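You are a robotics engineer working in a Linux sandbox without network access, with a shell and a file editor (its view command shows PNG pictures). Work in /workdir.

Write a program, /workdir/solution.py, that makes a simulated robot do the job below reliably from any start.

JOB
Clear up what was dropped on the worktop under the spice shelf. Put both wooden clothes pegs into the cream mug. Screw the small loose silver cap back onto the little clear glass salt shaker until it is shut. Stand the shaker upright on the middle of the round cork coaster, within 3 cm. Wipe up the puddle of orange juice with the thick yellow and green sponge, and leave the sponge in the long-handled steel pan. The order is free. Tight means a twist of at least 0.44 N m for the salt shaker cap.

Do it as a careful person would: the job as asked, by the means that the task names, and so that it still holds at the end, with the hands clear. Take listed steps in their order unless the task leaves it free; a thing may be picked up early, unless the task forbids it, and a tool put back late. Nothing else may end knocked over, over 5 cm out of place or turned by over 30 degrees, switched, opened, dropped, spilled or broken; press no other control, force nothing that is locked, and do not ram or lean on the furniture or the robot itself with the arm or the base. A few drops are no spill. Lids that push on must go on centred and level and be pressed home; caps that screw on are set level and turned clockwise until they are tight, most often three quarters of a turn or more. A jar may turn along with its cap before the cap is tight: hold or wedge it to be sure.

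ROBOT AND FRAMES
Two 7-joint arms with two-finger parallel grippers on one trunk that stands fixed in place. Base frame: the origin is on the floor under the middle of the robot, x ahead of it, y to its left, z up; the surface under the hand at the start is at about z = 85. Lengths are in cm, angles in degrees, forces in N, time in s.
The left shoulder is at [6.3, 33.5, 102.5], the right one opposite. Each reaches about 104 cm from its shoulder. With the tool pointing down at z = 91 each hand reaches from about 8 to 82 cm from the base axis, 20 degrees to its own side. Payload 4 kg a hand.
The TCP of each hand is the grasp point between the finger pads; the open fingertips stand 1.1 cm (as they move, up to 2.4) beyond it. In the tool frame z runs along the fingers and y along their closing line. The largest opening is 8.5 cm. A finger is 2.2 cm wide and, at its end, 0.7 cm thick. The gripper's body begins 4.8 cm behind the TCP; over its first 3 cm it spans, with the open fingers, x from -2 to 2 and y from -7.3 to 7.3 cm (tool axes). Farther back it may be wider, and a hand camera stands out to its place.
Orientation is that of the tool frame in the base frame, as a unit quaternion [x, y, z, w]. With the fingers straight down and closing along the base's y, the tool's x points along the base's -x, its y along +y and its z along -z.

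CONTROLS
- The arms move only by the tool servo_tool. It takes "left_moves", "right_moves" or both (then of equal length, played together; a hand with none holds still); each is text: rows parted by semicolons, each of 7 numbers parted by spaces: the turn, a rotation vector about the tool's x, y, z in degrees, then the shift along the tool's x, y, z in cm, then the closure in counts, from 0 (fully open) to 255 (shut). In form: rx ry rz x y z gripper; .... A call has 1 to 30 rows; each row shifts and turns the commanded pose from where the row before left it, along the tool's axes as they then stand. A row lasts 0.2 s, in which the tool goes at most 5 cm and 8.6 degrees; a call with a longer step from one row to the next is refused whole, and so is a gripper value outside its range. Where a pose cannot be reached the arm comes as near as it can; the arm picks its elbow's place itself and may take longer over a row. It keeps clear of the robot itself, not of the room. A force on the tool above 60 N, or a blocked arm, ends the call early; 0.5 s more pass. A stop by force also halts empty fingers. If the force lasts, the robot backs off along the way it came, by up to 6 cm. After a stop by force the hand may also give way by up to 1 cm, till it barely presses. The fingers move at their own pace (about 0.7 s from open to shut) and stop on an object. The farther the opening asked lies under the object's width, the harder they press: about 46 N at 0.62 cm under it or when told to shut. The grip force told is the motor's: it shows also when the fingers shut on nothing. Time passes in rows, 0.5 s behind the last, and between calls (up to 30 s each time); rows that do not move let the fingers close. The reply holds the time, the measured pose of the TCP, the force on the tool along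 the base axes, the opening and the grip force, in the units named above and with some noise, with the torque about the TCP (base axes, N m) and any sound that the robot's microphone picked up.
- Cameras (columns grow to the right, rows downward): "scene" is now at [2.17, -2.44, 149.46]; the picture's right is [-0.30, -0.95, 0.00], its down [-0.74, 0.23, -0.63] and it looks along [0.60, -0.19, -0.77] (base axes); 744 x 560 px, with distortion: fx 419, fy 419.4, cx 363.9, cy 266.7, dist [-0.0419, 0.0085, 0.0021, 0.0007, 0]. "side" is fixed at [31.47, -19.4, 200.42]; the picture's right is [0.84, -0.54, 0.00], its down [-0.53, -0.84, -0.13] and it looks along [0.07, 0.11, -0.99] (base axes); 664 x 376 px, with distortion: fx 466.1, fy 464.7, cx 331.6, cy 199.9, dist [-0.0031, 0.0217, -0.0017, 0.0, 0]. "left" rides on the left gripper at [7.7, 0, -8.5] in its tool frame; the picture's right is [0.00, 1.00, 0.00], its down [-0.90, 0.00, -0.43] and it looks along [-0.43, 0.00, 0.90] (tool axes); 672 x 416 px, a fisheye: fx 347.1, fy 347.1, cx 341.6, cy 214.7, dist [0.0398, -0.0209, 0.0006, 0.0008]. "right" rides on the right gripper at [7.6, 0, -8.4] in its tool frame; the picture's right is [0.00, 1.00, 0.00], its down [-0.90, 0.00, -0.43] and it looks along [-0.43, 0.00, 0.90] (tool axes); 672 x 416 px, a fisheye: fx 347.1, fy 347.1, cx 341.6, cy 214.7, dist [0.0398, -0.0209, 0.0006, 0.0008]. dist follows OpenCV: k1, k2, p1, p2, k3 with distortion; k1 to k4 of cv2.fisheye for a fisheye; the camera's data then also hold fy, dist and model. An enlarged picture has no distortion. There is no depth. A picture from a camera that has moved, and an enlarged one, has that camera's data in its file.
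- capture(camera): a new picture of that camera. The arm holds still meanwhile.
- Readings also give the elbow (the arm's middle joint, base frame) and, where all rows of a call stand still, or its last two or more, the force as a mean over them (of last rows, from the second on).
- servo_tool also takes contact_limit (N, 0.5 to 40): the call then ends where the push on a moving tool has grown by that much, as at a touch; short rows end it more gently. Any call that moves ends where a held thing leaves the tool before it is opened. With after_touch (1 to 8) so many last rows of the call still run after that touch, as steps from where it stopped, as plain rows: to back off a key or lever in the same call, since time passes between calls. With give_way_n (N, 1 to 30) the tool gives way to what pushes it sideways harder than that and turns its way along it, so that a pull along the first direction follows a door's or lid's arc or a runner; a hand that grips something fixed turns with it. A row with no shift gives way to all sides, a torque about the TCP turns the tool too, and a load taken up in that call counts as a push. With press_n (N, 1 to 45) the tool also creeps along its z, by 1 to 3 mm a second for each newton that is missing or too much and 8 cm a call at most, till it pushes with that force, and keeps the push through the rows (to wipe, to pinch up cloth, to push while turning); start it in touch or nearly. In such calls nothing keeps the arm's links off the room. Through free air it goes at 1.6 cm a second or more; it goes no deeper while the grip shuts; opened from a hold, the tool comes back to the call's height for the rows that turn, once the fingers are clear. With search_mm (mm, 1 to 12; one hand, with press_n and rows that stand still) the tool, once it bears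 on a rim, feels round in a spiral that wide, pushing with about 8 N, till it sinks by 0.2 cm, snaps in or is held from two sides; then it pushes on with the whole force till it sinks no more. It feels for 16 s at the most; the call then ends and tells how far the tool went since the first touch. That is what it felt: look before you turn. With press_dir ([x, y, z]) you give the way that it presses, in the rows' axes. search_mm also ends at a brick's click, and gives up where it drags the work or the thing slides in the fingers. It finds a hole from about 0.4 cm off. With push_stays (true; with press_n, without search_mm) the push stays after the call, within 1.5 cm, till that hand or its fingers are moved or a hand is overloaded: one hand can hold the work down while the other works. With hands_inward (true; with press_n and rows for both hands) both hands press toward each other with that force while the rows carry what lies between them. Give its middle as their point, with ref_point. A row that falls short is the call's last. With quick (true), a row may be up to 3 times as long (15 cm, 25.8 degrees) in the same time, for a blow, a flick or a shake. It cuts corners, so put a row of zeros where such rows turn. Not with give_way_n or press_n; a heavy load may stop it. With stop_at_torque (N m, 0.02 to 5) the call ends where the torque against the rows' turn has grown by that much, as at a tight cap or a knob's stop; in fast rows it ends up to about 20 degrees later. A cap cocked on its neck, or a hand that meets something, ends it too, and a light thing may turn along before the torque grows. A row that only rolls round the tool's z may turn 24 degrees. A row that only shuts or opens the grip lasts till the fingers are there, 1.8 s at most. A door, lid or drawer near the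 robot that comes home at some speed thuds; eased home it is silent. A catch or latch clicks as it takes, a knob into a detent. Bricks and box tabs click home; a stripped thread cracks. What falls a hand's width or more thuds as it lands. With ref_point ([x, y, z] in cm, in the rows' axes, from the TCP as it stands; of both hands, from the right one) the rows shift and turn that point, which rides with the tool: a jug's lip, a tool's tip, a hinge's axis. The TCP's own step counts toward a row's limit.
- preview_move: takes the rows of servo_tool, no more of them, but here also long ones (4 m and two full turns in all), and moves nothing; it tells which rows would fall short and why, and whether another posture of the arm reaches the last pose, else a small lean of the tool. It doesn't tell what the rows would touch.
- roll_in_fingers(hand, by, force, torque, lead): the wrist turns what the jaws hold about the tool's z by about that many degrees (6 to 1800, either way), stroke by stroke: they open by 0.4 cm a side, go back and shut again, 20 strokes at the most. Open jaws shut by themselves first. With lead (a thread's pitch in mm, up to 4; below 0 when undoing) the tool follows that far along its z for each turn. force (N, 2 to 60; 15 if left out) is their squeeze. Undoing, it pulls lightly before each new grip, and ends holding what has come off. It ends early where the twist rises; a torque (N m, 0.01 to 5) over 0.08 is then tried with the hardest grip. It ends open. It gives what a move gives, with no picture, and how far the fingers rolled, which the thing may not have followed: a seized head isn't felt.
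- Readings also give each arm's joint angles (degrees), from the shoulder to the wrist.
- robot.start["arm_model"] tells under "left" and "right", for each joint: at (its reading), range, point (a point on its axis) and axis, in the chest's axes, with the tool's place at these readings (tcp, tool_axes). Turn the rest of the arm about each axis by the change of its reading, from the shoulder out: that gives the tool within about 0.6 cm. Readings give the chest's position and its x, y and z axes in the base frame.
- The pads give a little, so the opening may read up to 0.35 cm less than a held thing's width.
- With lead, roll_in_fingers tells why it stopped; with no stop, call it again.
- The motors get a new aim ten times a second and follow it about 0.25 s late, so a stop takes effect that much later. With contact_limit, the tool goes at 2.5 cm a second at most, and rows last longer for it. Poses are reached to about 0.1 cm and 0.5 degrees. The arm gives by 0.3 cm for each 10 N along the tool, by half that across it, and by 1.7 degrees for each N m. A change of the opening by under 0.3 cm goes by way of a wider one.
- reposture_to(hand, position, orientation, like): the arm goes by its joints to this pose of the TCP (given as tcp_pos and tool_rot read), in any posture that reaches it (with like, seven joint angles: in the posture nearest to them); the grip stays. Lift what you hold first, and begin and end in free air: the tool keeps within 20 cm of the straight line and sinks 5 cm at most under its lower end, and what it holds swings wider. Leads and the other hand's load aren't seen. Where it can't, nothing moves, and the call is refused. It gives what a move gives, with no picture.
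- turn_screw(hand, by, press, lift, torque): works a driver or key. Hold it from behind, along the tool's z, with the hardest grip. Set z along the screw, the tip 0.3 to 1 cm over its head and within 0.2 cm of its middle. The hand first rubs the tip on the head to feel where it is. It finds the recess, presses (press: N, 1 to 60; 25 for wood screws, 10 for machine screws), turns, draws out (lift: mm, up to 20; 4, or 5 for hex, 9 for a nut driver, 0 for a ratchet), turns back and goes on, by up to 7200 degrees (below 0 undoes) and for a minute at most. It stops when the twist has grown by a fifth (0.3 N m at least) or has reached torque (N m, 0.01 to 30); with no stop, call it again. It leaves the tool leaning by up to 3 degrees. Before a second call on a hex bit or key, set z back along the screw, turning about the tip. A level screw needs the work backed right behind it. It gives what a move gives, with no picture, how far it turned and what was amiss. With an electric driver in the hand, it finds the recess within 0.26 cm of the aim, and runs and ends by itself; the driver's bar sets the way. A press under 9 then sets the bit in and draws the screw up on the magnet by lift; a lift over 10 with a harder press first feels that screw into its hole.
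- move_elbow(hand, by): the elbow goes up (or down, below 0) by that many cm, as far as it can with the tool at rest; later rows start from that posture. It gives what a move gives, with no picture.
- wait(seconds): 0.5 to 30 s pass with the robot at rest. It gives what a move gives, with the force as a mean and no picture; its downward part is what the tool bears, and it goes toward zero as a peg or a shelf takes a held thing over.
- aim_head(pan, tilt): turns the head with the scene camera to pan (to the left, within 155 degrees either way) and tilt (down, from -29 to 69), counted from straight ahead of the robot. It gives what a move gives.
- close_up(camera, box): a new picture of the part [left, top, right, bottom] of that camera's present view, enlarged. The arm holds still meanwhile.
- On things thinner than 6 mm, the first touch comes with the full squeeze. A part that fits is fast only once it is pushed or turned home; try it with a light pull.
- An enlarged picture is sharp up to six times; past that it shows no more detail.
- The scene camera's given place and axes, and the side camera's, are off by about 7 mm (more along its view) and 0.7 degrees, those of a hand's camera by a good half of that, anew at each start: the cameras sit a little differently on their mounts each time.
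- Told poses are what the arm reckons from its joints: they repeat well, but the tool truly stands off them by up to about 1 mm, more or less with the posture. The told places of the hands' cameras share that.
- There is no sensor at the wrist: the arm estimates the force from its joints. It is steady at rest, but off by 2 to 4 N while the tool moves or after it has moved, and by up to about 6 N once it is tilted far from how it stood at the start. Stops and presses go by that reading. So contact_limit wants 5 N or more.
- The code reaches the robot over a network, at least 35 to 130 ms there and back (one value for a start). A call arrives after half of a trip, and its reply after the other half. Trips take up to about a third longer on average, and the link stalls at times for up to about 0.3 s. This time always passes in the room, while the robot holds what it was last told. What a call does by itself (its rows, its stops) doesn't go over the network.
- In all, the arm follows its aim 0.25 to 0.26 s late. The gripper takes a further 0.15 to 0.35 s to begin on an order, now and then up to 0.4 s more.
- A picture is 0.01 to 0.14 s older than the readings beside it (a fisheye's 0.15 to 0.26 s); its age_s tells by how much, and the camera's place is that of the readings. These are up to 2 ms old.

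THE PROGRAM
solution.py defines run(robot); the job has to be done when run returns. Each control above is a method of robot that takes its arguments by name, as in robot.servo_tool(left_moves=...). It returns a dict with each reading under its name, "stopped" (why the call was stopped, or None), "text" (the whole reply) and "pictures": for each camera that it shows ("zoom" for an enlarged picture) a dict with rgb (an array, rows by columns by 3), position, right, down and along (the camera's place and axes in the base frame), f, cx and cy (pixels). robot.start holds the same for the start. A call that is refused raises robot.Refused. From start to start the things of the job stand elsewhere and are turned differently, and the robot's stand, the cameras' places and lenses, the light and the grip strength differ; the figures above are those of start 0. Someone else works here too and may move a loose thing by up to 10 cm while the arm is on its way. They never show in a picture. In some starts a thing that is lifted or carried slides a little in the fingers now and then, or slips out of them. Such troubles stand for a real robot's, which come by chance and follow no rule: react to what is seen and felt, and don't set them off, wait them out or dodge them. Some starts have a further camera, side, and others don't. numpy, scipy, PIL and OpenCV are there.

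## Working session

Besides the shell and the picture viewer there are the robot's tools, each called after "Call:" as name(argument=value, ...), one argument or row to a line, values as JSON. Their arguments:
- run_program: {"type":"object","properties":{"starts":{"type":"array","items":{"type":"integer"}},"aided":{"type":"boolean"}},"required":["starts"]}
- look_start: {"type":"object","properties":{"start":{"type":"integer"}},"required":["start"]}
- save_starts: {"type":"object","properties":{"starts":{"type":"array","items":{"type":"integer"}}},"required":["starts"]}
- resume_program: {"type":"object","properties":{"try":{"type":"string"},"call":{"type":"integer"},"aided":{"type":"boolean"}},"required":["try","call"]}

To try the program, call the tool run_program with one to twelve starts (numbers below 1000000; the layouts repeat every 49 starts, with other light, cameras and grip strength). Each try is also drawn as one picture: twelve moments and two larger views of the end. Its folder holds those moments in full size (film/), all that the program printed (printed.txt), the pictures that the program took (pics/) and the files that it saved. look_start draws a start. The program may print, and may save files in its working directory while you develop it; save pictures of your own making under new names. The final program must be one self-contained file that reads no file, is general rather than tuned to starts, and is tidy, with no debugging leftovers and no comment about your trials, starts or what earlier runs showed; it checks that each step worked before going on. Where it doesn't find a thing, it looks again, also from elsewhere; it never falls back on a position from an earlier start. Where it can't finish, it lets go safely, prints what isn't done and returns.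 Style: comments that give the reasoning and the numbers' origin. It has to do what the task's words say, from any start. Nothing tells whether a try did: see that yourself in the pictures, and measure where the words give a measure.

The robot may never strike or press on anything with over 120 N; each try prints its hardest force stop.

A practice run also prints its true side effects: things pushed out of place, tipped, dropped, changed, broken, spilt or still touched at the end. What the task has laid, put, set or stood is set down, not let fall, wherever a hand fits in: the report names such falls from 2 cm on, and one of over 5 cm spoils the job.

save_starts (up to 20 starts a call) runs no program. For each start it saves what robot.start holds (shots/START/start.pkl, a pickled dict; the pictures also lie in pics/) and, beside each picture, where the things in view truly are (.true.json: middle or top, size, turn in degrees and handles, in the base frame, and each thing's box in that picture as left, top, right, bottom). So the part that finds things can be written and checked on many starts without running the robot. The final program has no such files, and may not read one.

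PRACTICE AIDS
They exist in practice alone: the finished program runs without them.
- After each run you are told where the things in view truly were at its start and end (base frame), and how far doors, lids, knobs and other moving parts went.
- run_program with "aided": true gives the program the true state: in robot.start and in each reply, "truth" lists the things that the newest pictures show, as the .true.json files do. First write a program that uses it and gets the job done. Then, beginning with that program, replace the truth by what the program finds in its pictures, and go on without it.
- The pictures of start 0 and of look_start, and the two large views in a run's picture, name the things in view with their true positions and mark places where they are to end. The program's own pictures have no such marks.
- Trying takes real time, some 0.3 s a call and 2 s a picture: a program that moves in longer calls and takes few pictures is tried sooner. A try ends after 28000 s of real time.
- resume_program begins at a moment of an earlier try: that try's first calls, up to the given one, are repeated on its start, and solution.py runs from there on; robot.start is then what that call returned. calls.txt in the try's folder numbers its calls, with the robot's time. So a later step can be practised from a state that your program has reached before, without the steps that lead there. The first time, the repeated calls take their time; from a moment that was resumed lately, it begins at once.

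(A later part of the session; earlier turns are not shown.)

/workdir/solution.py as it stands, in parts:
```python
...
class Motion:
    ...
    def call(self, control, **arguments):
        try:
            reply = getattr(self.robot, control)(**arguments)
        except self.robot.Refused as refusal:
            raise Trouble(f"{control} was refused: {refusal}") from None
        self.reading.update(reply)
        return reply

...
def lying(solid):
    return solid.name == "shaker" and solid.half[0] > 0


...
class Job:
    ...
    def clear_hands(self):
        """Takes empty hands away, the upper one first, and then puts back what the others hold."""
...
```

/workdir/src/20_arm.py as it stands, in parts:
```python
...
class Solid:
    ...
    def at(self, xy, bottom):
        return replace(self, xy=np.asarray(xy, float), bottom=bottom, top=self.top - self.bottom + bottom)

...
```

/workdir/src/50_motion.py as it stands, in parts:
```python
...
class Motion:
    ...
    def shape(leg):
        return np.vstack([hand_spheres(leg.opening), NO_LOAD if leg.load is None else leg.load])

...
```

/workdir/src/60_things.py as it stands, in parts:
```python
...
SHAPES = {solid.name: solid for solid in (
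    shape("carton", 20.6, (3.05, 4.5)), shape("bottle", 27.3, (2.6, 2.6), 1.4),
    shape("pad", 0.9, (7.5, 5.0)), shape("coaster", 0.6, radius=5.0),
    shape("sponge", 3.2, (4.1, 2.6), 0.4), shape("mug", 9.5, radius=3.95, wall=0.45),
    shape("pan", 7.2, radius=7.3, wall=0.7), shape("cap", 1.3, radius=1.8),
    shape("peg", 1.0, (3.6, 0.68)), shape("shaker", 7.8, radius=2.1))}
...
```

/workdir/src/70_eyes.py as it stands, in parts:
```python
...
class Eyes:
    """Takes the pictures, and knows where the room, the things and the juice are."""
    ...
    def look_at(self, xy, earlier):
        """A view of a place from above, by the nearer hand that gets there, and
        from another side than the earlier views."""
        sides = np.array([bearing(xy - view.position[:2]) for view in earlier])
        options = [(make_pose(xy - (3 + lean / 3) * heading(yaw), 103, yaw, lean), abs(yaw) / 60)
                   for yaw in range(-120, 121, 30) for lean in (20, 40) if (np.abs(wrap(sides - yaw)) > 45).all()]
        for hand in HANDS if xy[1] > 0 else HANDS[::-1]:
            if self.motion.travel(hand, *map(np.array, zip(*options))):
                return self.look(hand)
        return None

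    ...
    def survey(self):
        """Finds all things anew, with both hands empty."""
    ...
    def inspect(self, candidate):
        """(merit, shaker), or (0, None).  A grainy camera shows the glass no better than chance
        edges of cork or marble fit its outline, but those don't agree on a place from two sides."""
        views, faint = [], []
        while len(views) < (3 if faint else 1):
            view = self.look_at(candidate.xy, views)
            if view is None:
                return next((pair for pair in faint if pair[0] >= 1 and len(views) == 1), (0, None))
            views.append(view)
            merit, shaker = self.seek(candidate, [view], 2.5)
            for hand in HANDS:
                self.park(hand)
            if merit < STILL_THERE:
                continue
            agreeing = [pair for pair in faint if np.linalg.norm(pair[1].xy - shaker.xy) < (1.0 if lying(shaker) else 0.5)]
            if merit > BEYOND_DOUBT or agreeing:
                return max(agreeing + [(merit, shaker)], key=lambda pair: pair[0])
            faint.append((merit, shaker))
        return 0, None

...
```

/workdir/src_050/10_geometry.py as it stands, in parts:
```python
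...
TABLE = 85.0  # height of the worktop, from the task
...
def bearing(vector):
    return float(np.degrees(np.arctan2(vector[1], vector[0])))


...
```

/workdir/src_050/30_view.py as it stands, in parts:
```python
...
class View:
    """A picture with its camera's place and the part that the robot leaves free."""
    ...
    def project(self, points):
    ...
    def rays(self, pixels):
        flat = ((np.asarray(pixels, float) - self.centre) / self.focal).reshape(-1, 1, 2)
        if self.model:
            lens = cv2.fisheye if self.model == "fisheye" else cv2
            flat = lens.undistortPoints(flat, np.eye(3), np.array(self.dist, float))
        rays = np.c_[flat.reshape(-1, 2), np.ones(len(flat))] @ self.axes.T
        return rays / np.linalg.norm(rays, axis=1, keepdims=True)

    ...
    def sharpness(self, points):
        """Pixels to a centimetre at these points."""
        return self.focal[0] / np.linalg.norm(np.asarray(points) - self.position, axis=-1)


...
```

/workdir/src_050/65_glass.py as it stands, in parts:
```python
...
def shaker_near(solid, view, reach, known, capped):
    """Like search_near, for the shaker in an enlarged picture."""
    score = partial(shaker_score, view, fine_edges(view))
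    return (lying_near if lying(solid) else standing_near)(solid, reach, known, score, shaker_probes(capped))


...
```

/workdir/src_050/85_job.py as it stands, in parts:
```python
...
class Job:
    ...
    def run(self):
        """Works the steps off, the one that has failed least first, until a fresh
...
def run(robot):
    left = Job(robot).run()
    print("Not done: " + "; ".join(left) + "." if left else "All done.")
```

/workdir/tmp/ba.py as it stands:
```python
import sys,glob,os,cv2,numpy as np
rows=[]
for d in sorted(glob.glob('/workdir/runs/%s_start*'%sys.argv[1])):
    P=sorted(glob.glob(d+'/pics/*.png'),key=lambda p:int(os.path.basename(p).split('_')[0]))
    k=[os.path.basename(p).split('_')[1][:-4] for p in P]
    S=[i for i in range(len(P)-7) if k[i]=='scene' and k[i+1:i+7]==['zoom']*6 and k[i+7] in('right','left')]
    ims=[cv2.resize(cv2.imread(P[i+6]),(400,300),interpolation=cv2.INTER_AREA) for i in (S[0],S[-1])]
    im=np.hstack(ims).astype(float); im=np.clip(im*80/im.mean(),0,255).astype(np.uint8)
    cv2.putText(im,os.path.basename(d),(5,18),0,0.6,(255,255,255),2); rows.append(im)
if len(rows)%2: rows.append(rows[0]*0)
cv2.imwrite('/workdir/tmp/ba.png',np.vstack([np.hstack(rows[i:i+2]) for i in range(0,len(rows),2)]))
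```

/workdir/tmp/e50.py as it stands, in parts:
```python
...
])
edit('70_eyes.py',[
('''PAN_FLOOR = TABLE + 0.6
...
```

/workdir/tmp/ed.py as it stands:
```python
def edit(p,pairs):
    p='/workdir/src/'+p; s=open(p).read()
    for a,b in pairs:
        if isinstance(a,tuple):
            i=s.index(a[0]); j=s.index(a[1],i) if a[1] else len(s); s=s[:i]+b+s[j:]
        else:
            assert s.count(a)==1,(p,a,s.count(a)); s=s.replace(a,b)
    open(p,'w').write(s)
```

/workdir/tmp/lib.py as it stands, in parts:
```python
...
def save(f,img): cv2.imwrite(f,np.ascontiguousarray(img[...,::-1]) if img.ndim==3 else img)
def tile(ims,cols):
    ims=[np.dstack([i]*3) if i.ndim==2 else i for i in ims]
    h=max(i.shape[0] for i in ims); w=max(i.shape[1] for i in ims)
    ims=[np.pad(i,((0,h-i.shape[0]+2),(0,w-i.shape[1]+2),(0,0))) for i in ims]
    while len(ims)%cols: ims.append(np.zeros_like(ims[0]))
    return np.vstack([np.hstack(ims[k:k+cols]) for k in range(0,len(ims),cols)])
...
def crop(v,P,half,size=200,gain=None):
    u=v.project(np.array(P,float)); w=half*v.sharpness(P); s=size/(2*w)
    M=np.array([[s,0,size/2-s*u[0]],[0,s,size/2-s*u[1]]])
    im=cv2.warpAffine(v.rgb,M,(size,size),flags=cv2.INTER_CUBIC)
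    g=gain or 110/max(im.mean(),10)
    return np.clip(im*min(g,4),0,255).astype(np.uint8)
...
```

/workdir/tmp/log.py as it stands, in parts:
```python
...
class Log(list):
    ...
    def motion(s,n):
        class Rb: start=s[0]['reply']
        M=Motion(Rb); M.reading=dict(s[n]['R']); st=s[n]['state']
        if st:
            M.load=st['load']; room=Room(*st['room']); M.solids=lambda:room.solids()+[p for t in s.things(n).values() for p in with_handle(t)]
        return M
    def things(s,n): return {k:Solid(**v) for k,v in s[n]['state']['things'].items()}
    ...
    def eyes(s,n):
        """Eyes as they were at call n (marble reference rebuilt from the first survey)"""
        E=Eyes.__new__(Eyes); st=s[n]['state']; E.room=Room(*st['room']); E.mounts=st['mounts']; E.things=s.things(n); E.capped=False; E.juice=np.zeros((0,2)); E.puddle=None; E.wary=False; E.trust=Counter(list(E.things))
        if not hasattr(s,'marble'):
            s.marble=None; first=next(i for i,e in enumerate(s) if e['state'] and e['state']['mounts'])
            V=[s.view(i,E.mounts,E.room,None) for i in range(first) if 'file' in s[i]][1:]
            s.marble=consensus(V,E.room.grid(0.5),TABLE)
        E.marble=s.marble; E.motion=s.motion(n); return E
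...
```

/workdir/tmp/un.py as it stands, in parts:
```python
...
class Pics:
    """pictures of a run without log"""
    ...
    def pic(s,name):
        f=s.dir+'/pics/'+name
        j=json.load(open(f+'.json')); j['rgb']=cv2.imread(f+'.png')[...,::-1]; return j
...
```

```bash
cd /workdir/tmp; export OMP_NUM_THREADS=1; python3 ba.py 052; for s in 109 116; do awk '$2>135 && $2<420 {printf "%s:%s:%s ",$1,$2,substr($4,1,3)}' ../runs/052_start$s/calls.txt | cut -c1-3000; echo; ls ../runs/052_start$s/pics | grep png | sort -n | tr '\n' ' ' | sed 's/.png//g' | cut -c300-1800; echo; done
```

```text
67:138.5:ser 68:139.6:ser 69:139.7:cap 70:140.6:clo 71:169.5:ser 72:173.7:ser 73:173.8:cap 74:174.0:cap 75:175.2:clo 76:177.3:ser 77:181.1:ser 78:182.5:ser 79:184.0:ser 80:187.2:ser 81:190.8:ser 82:193.3:rep 83:194.4:ser 84:194.5:cap 85:194.7:clo 86:195.0:clo 87:195.1:clo 88:195.3:clo 89:195.5:clo 90:195.7:clo 91:197.2:ser 92:197.3:cap 93:198.8:ser 94:199.0:cap 95:200.5:ser 96:200.6:cap 97:203.0:ser 98:203.2:cap 99:204.9:ser 100:205.0:cap 101:206.5:ser 102:206.7:cap 103:210.0:rep 104:212.7:ser 105:214.6:ser 106:214.7:cap 107:216.2:ser 108:216.3:cap 109:217.8:ser 110:217.9:cap 111:220.4:ser 112:220.6:cap 113:222.1:ser 114:222.2:cap 115:223.8:ser 116:223.9:cap 117:227.3:rep 118:230.4:ser 119:242.4:clo 120:245.8:ser 121:245.9:cap 122:246.1:clo 123:247.3:ser 124:250.0:ser 125:274.0:ser 126:278.2:ser 127:278.4:cap 128:278.6:cap 129:279.3:clo 130:281.3:ser 131:285.1:ser 132:286.6:ser 133:288.0:ser 134:295.1:ser 135:296.1:ser 136:296.3:cap 137:296.5:cap 138:298.2:ser 139:301.6:ser 140:301.7:cap 141:301.9:cap 142:303.4:ser 143:304.9:ser 144:309.8:ser 145:310.9:ser 146:311.0:cap 147:311.6:clo 148:340.7:ser 149:344.7:ser 150:344.9:cap 151:345.0:cap 152:345.5:clo 153:347.8:ser 154:351.4:ser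 155:353.0:ser 156:354.4:ser 157:358.8:ser 158:358.9:cap 159:359.1:cap 160:359.5:clo 161:361.0:ser 162:363.9:ser 163:368.1:ser 164:372.4:ser 165:376.6:ser 166:378.1:ser 167:379.6:ser 168:379.7:cap 169:379.9:cap 170:380.0:clo 171:384.2:ser 172:384.3:cap 173:384.5:cap 174:385.0:clo 175:386.5:ser 176:390.7:ser 177:390.9:cap 178:391.0:cap 179:392.4:ser 180:394.1:ser 181:395.2:ser 182:398.7:ser 183:401.4:rep 184:401.6:cap 185:402.1:clo 186:419.7:ser 

072_scene 073_left 076_left 077_scene 083_scene 084_zoom 088_scene 089_left 090_zoom 101_scene 102_zoom 103_zoom 104_zoom 105_zoom 106_zoom 107_zoom 109_right 111_right 113_right 115_right 118_right 120_right 124_left 127_left 129_left 131_left 133_left 135_left 139_zoom 142_right 143_zoom 149_scene 150_left 151_zoom 159_scene 160_left 163_left 164_scene 169_scene 170_zoom 174_scene 175_right 176_zoom 182_scene 183_right 184_zoom 193_scene 194_right 195_zoom 197_scene 198_right 199_zoom 202_right 203_scene 209_scene 210_zoom 214_scene 215_right 216_zoom 222_scene 223_right 224_zoom 228_scene 229_left 230_zoom 288_scene 291_scene 292_right 294_scene 295_right 301_scene 302_right 305_right 306_scene 311_scene 314_scene 315_zoom 316_zoom 317_zoom 318_zoom 319_zoom 320_zoom 322_right 324_right 326_right 328_right 330_right 332_right 335_left 337_left 339_left 341_left 343_left 345_left 

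65:135.1:ser 66:135.2:cap 67:135.3:cap 68:136.9:ser 69:141.2:ser 70:141.3:cap 71:141.4:cap 72:142.9:ser 73:144.4:ser 74:145.4:ser 75:152.1:ser 76:152.1:cap 77:152.7:clo 78:176.8:ser 79:183.5:ser 80:184.3:ser 81:184.3:cap 82:184.5:cap 83:185.2:clo 84:187.2:ser 85:190.9:ser 86:192.5:ser 87:193.9:ser 88:195.2:ser 89:196.6:ser 90:199.7:ser 91:206.1:ser 92:207.1:ser 93:207.2:cap 94:207.3:clo 95:207.4:clo 96:207.5:clo 97:207.6:clo 98:207.8:clo 99:207.9:clo 100:209.1:ser 101:209.2:cap 102:210.6:ser 103:210.7:cap 104:212.1:ser 105:212.2:cap 106:214.6:ser 107:214.7:cap 108:216.2:ser 109:216.2:cap 110:217.7:ser 111:217.7:cap 112:220.3:ser 113:222.3:ser 114:222.4:cap 115:223.8:ser 116:223.8:cap 117:225.3:ser 118:225.3:cap 119:227.6:ser 120:227.7:cap 121:229.2:ser 122:229.2:cap 123:230.7:ser 124:230.8:cap 125:234.2:ser 126:246.4:clo 127:249.7:ser 128:249.8:cap 129:249.9:clo 130:251.0:ser 131:254.4:ser 132:258.0:ser 133:258.1:cap 134:258.2:clo 135:259.3:ser 136:262.9:ser 137:266.5:ser 138:266.6:cap 139:266.6:clo 140:267.8:ser 141:271.4:ser 142:272.6:ser 143:272.6:cap 144:272.7:clo 145:273.1:clo 146:273.5:clo 147:273.8:clo 148:274.2:clo 149:274.5:clo 150:277.5:ser 151:277.6:cap 152:277.6:clo 153:278.7:ser 154:281.1:ser 155:284.2:ser 156:284.3:cap 157:284.4:clo 158:285.5:ser 159:288.7:ser 160:291.3:ser 161:291.4:cap 162:291.5:clo 163:292.6:ser 164:295.1:ser 165:296.6:ser 166:296.6:cap 167:296.7:clo 168:297.1:clo 169:297.6:clo 170:298.0:clo 171:298.4:clo 172:298.7:clo 173:301.8:ser 174:301.9:cap 175:302.0:clo 176:303.1:ser 177:305.8:ser 178:307.9:ser 179:307.9:cap 180:308.0:clo 181:308.5:clo 182:308.9:clo 183:309.2:clo 184:309.6:clo 185:312.4:ser 186:312.4:cap 187:312.5:clo 188:313.6:ser 189:316.3:ser 190:318.4:ser 191:318.4:cap 192:318.5:clo 193:319.7:ser 194:321.7:ser 195:323.7:ser 196:323.8:cap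 197:323.9:clo 198:325.0:ser 199:327.0:ser 200:329.6:ser 201:329.6:cap 202:329.7:clo 203:330.2:clo 204:330.6:clo 205:333.2:ser 206:333.2:cap 207:333.3:clo 208:334.4:ser 209:336.6:ser 210:340.0:ser 211:340.1:cap 212:340.2:clo 213:341.3:ser 214:344.4:ser 215:346.7:ser 216:346.7:cap 217:346.8:clo 218:348.0:ser 219:350.1:ser 220:352.7:ser 221:352.8:cap 222:352.9:clo 223:353.3:clo 224:353.7:clo 225:354.1:clo 226:354.5:clo 227:356.9:ser 228:357.0:cap 229:357.1:clo 230:358.2:ser 231:361.0:ser 232:363.3:ser 233:363.4:cap 234:363.5:clo 235:364.6:ser 236:367.3:ser 237:370.4:ser 238:370.4:cap 239:370.5:clo 240:371.6:ser 241:374.5:ser 242:376.9:ser 243:376.9:cap 244:377.0:clo 245:380.5:ser 246:380.5:cap 247:380.6:clo 248:381.7:ser 249:385.3:ser 250:387.3:rep 251:391.0:ser 252:391.1:cap 253:391.2:clo 254:392.3:ser 255:395.9:ser 

ht 072_zoom 080_scene 081_right 084_right 085_scene 091_scene 092_zoom 097_scene 098_left 099_zoom 111_scene 112_zoom 113_zoom 114_zoom 115_zoom 116_zoom 117_zoom 119_right 121_right 123_right 125_right 127_right 129_right 133_left 135_left 137_left 139_left 141_left 143_left 146_zoom 149_right 150_zoom 154_right 155_zoom 160_right 161_zoom 165_right 166_zoom 167_zoom 168_zoom 169_zoom 170_zoom 171_zoom 173_right 174_zoom 179_right 180_zoom 184_right 185_zoom 190_right 191_zoom 192_zoom 193_zoom 194_zoom 195_zoom 196_zoom 198_right 199_zoom 203_right 204_zoom 205_zoom 206_zoom 207_zoom 208_zoom 211_right 212_zoom 216_right 217_zoom 221_right 222_zoom 227_right 228_zoom 229_zoom 230_zoom 232_right 233_zoom 237_right 238_zoom 242_right 243_zoom 248_right 249_zoom 250_zoom 251_zoom 252_zoom 253_zoom 255_right 256_zoom 260_right 261_zoom 266_right 267_zoom 271_right 272_zoom 274_right 275_zoom 281_right 282_zoom 288_scene 289_left 290_zoom 296_scene 297_left 300_left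 301_scene 306_scene 307_zoom 310_scene 311_right 317_scene 318_right 326_scene 327_right 328_zoom 330_scene 331_right 334_right 335_scene 340_scene 341_zoom 345_scene 346_left 347_zoom 353_scene 354_left 355_zoom 356_zoom 360_scene 361_right 362_zoom 416_scene 419_scene 420_left 426_scene 427_left 430_left 431_scene 436_scene 439_scene 440_zoom 441_zoom 442_zoom 443_zoom 444_zoom 445_zoom 447_right 449_right 451_right 453_right 455_right 457_right 461_left 463_left 465_left 467_left 469_left 471_left 477_right 481_rig
```

View /workdir/tmp/ba.png

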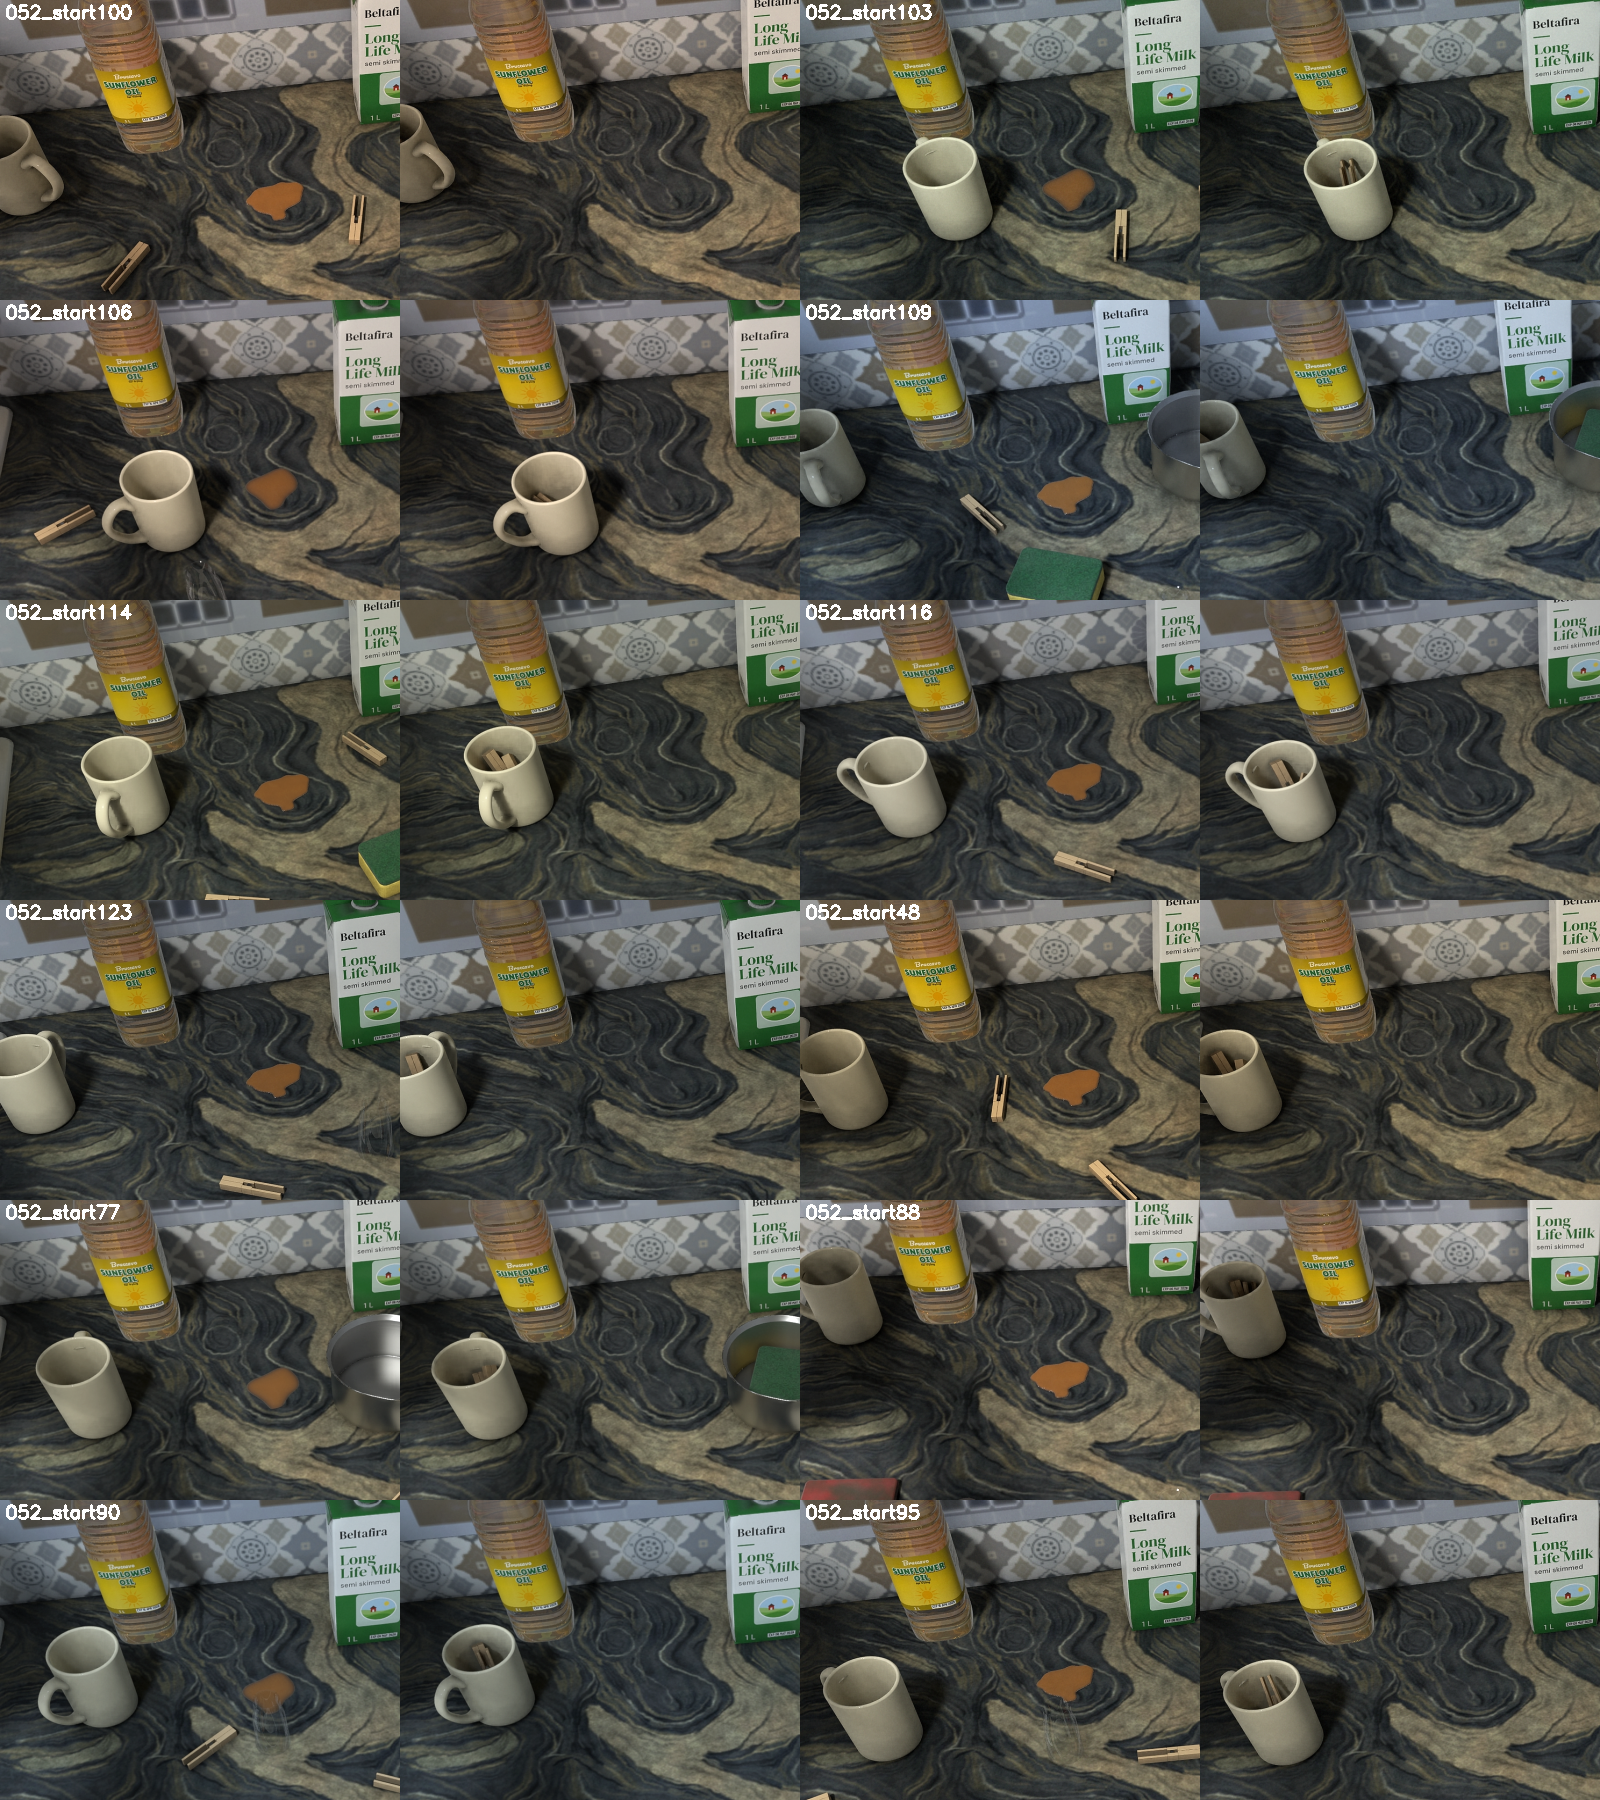

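```bash
cd /workdir/tmp; export OMP_NUM_THREADS=1; cat > t67.py <<'E'
from un import *
P=Pics(sys.argv[1]); true=np.array(eval(sys.argv[2])); ims=[]
for i,n in enumerate(P.names):
    k=int(n.split('_')[0])
    if 'zoom' in n and int(sys.argv[3])<k<int(sys.argv[4]):
        p=P.pic(n); v=View('x',p,np.zeros((1,4))); r=v.rays(np.array(v.rgb.shape[1::-1])/2)[0]; c=v.position+r*(89-v.position[2])/r[2]
        if np.linalg.norm(c[:2]-true)<9 and v.sharpness(c)>20:
            s,f=shaker_near(SHAPES['shaker'].at(true,TABLE),v,2.5,[],False); print(n,P.names[i-1],v.position.round(),c.round(1),round(v.sharpness(c),1),'side',round(bearing(c[:2]-v.position[:2])),round(s/0.2,2),f and (f.xy-true).round(1),flush=True)
            im=cv2.resize(p['rgb'],(400,250),interpolation=cv2.INTER_AREA).astype(float); im=np.clip(im*90/im.mean(),0,255).astype(np.uint8).copy(); cv2.putText(im,'%s %.2f'%(n,s/0.2),(3,14),0,0.5,(255,255,0),1); ims.append(im)
save('a.png',tile(ims,4))
E
python3 t67.py 052_start116 '[31.4,-3.9]' 40 290
```

```text
051_zoom 050_right [ 27.  -7. 114.] [31.8 -4.  89. ] 38.8 side 28 0.89 [ 0.4 -0.2]
057_zoom 056_right [ 29.   1. 114.] [31.4 -4.4 89. ] 39.0 side -61 1.18 [-0.2 -0. ]
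063_zoom 062_right [ 31.  -9. 114.] [31.6 -3.6 89. ] 38.8 side 87 0.87 [ 0.4 -0.1]
072_zoom 071_right [  2.  -2. 149.] [31.7 -3.5 89. ] 31.2 side -3 1.92 [0.6 0.6]
092_zoom 091_scene [  2.  -2. 149.] [31.7 -3.5 89. ] 31.2 side -3 2.06 [0.6 0.5]
099_zoom 098_left [  2.  -2. 149.] [31.7 -3.5 89. ] 31.2 side -3 2.02 [0.6 0.5]
146_zoom 143_left [  2.  -2. 149.] [31.9 -3.5 89. ] 31.2 side -3 2.08 [0.6 0.5]
150_zoom 149_right [ 27.  -7. 114.] [31.8 -4.  89. ] 39.1 side 29 0.86 [ 0.5 -0.1]
155_zoom 154_right [ 29.   1. 114.] [31.4 -4.4 89. ] 38.9 side -63 1.04 [-0.2  0.1]
161_zoom 160_right [ 31.  -9. 114.] [31.6 -3.6 89. ] 38.9 side 87 0.93 [ 0.4 -0.2]
256_zoom 255_right [ 33.  -5. 114.] [37.6 -1.9 89. ] 39.0 side 29 1.25 [ 0.1 -0.2]
272_zoom 271_right [ 47. -11. 116.] [31.  -3.4 89. ] 25.4 side 154 1.73 [ 0.2 -0.5]
275_zoom 274_right [ 27.  -7. 114.] [31.8 -4.  89. ] 39.1 side 28 0.85 [ 0.5 -0.1]
282_zoom 281_right [ 31.  -9. 114.] [31.6 -3.6 89. ] 39.0 side 87 0.89 [ 0.4 -0.2]
```

View /workdir/tmp/a.png

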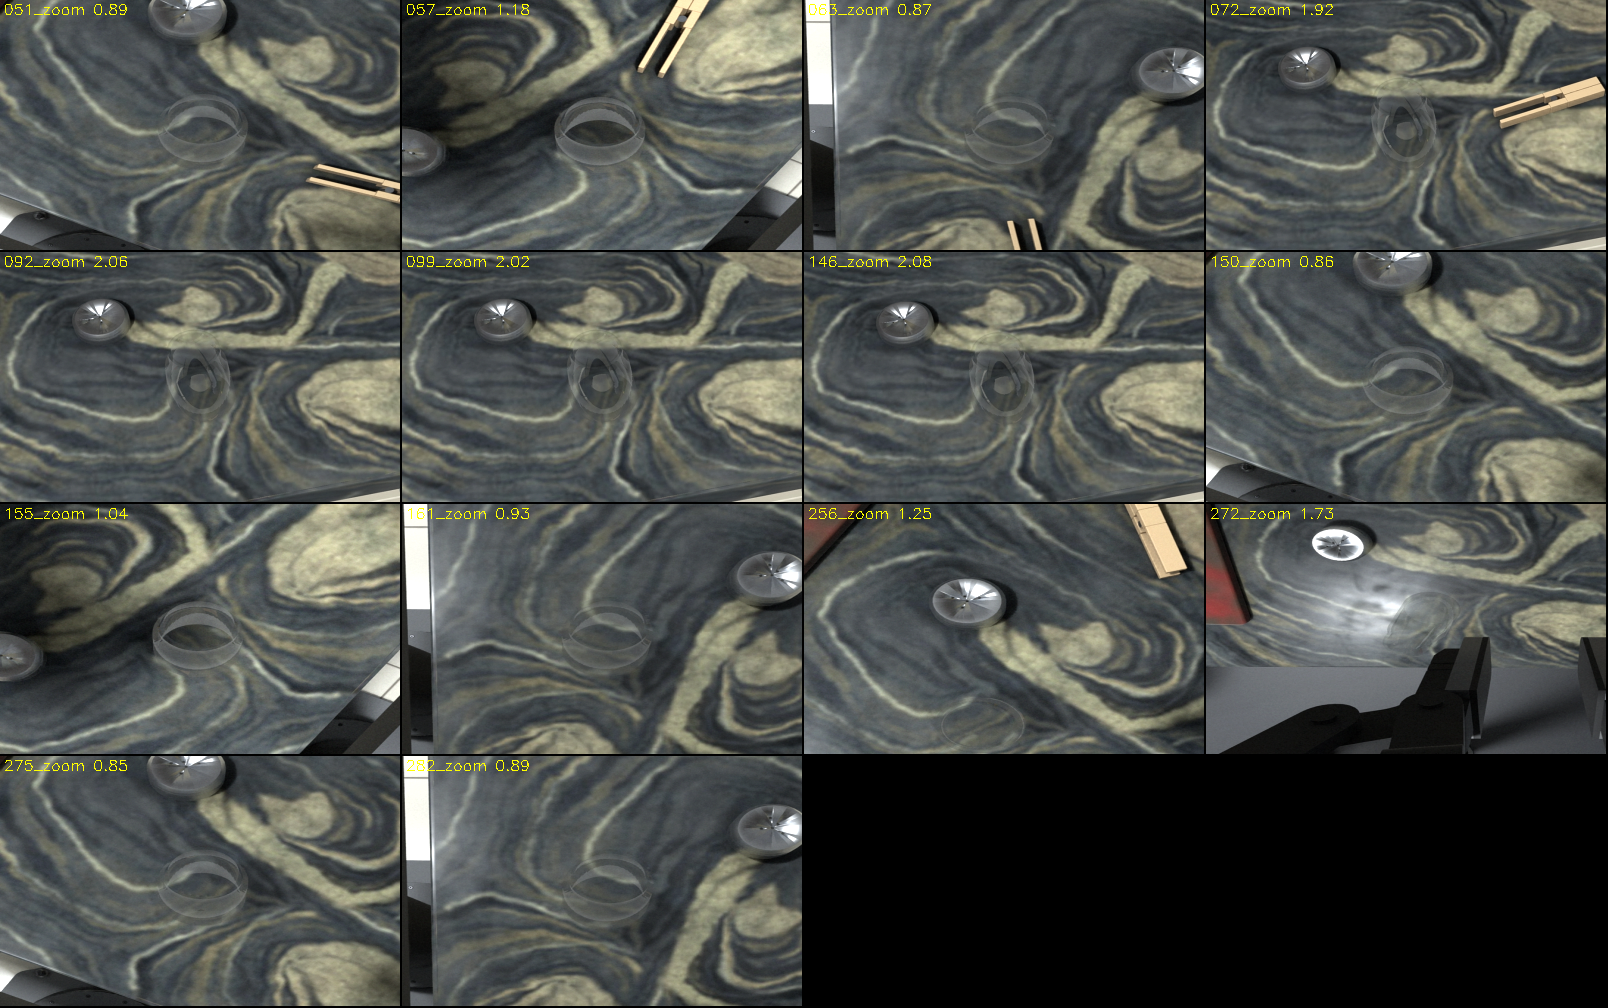

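```bash
cd /workdir/tmp; export OMP_NUM_THREADS=1; cat > t68.py <<'E'
from un import *
ims=[]
for run,xy,names in(('052_start109',[31,-13.2],('010_zoom','089_left','102_zoom','150_left')),('052_start116',[32.5,-13.3],('009_zoom','098_left','112_zoom','289_left'))):
    P=Pics(run); print(P.names[:12])
    for n in names:
        if n not in P.names: n=[m for m in P.names if 'zoom' in m][0]
        if n.endswith('zoom'):
            i=P.names.index(n); best=None
            for m in P.names[max(i-1,0):i+5]:
                if 'zoom' in m:
                    v=View('x',P.pic(m),np.zeros((1,4))); d=np.linalg.norm(v.project(np.r_[xy,85.5])-np.array(v.rgb.shape[1::-1])/2)
                    if best is None or d<best[0]: best=d,m
            n=best[1]
        p=P.pic(n); v=View('x',p,np.zeros((1,4))); im=crop(v,np.r_[xy,85.5],12,400).copy(); cv2.putText(im,'%s %s'%(run[4:],n),(3,14),0,0.5,(255,255,0),1); ims.append(im); print(n,v.position.round(1),v.axes[:,2].round(2))
save('a.png',tile(ims,4))
E
python3 t68.py; grep -o "clothes peg middle[^;]*" ../runs/050_start47/*.txt | head -3
```

```text
['000_scene', '000_left', '000_right', '000_side', '007_scene', '008_zoom', '009_zoom', '010_zoom', '011_zoom', '012_zoom', '013_zoom', '015_right']
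009_zoom [  1.9  -1.4 148.9] [ 0.56 -0.11 -0.82]
089_left [ 53.8   5.8 104.7] [ 0.28  0.19 -0.94]
102_zoom [  1.9  -1.4 148.9] [ 0.56 -0.11 -0.82]
150_left [ 59.    4.4 105.3] [-0.18 -0.02 -0.98]
['000_scene', '000_left', '000_right', '000_side', '008_scene', '009_zoom', '010_zoom', '011_zoom', '012_zoom', '013_zoom', '014_zoom', '016_right']
010_zoom [  1.9  -1.9 148.9] [ 0.56 -0.14 -0.81]
098_left [ 53.2   3.2 104.9] [-0.19 -0.28 -0.94]
113_zoom [  1.9  -1.9 148.9] [ 0.56 -0.14 -0.81]
289_left [ 45.6  -6.4 105.5] [ 0.05  0.06 -1.  ]
```

View /workdir/tmp/a.png

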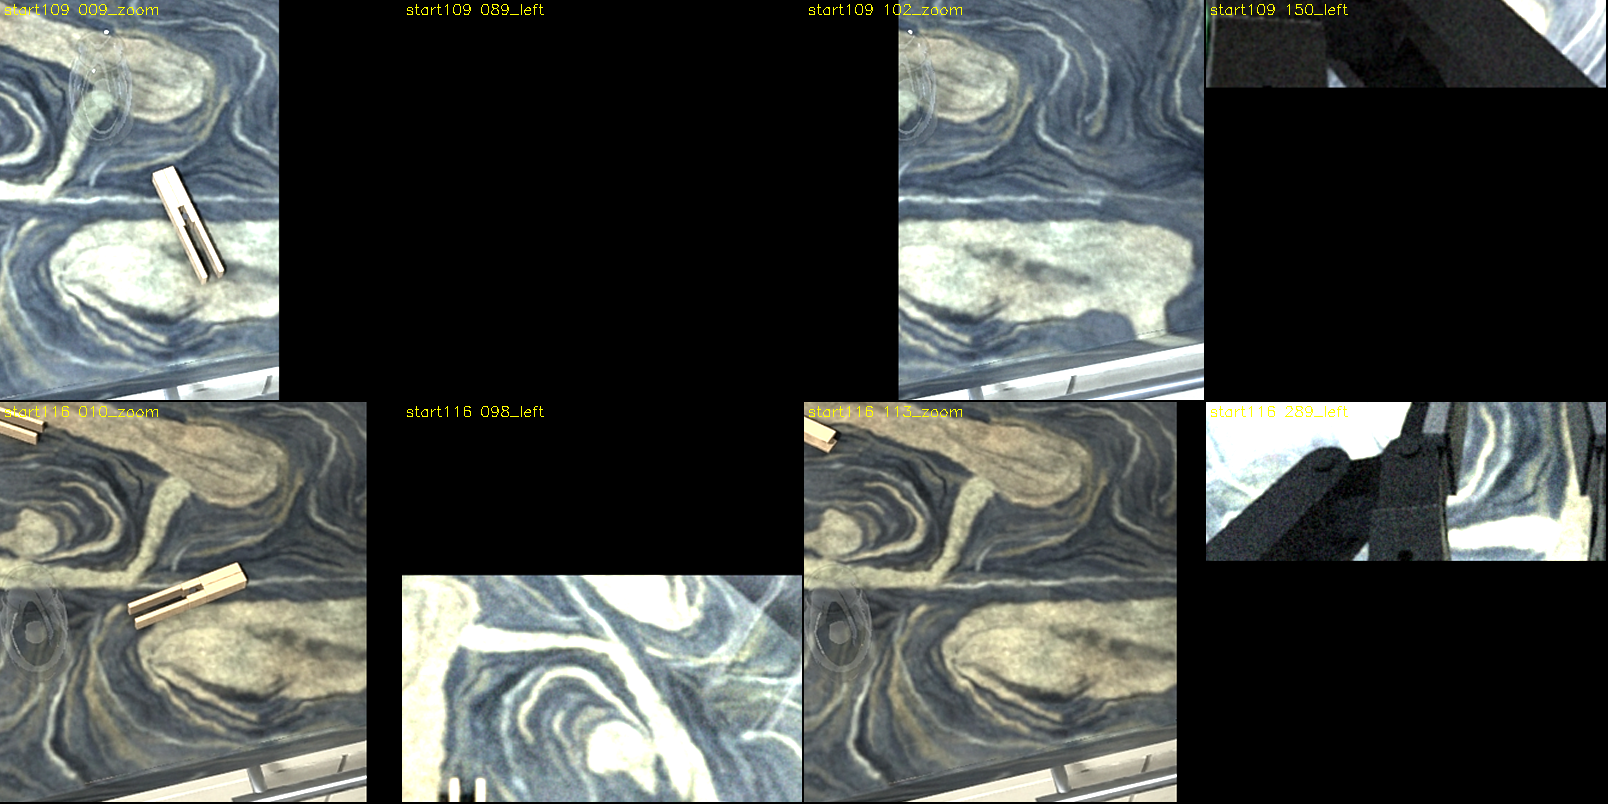

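```bash
cd /workdir/tmp; export OMP_NUM_THREADS=1; sed -i "s/\[31,-13.2\],('010_zoom','089_left','102_zoom'/[60.9,10.3],('010_zoom','089_left','104_zoom'/; s/\[32.5,-13.3\],('009_zoom','098_left','112_zoom'/[48.7,-4],('011_zoom','098_left','114_zoom'/" t68.py; python3 t68.py
```

```text
['000_scene', '000_left', '000_right', '000_side', '007_scene', '008_zoom', '009_zoom', '010_zoom', '011_zoom', '012_zoom', '013_zoom', '015_right']
013_zoom [  1.9  -1.4 148.9] [ 0.56 -0.11 -0.82]
089_left [ 53.8   5.8 104.7] [ 0.28  0.19 -0.94]
107_zoom [  1.9  -1.4 148.9] [ 0.56 -0.11 -0.82]
150_left [ 59.    4.4 105.3] [-0.18 -0.02 -0.98]
['000_scene', '000_left', '000_right', '000_side', '008_scene', '009_zoom', '010_zoom', '011_zoom', '012_zoom', '013_zoom', '014_zoom', '016_right']
012_zoom [  1.9  -1.9 148.9] [ 0.56 -0.14 -0.81]
098_left [ 53.2   3.2 104.9] [-0.19 -0.28 -0.94]
115_zoom [  1.9  -1.9 148.9] [ 0.56 -0.14 -0.81]
289_left [ 45.6  -6.4 105.5] [ 0.05  0.06 -1.  ]
```

View /workdir/tmp/a.png

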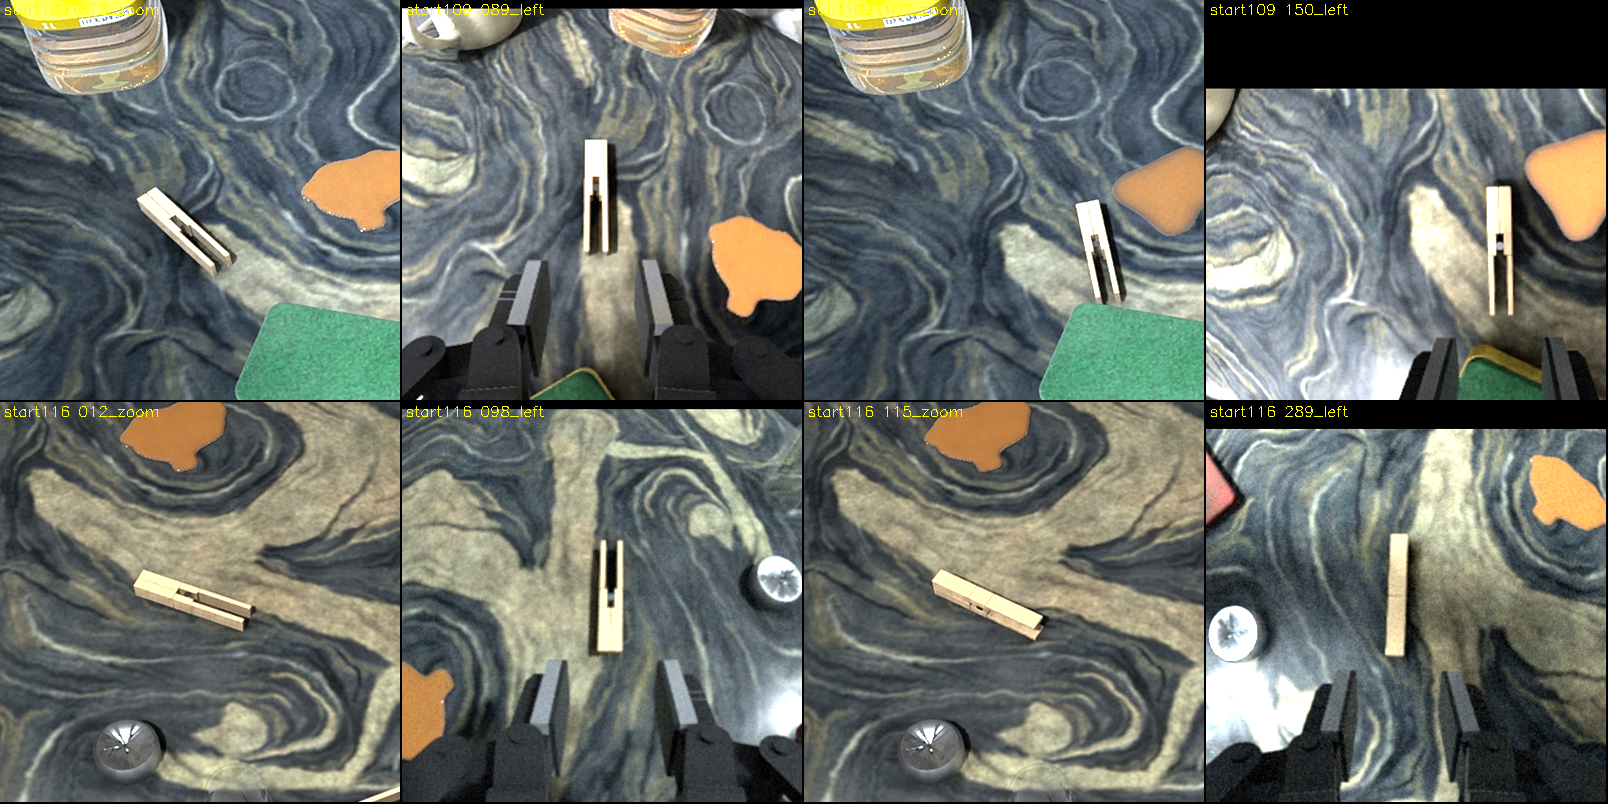

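```bash
cd /workdir/tmp; python3 - <<'E'
from ed import edit
edit('70_eyes.py',[
('''        """A view of a place from above, by the nearer hand that gets there, and
        from another side than the earlier views."""''','''        """A view of a place by the nearer hand that gets there, from another side than
        the earlier views.  It is slanted if it can be, for from above the glass shows no sides."""'''),
('''yaw, lean), abs(yaw) / 60)
''','''yaw, lean), abs(yaw) / 60 + (40 - lean) / 3)
'''),
('''< (1.0 if lying(shaker) else 0.5)]''','''< (1.0 if lying(shaker) else 0.7)]'''),
])
E
cd ..; ./build.sh dev; cat >> solution.py <<'E'
_LIMIT = 0
_seek = Eyes.seek
def _logged(self, solid, views, reach):
    merit, found = _seek(self, solid, views, reach)
    import builtins
    if solid.name == "shaker": builtins.print(views[0].camera, views[0].position.round(), round(merit, 2), found and found.xy.round(2))
    return merit, found
Eyes.seek = _logged
def _look_over(self):
    self.clear_hands(); self.eyes.survey(); self.motion.call("wait", seconds=0.5)
    print("misses", dict(self.eyes.misses), {k: v.xy.round(1).tolist() for k, v in self.eyes.things.items()})
Job.look_over = _look_over
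E
```

```text
  2401  15204 124918 solution.py
```

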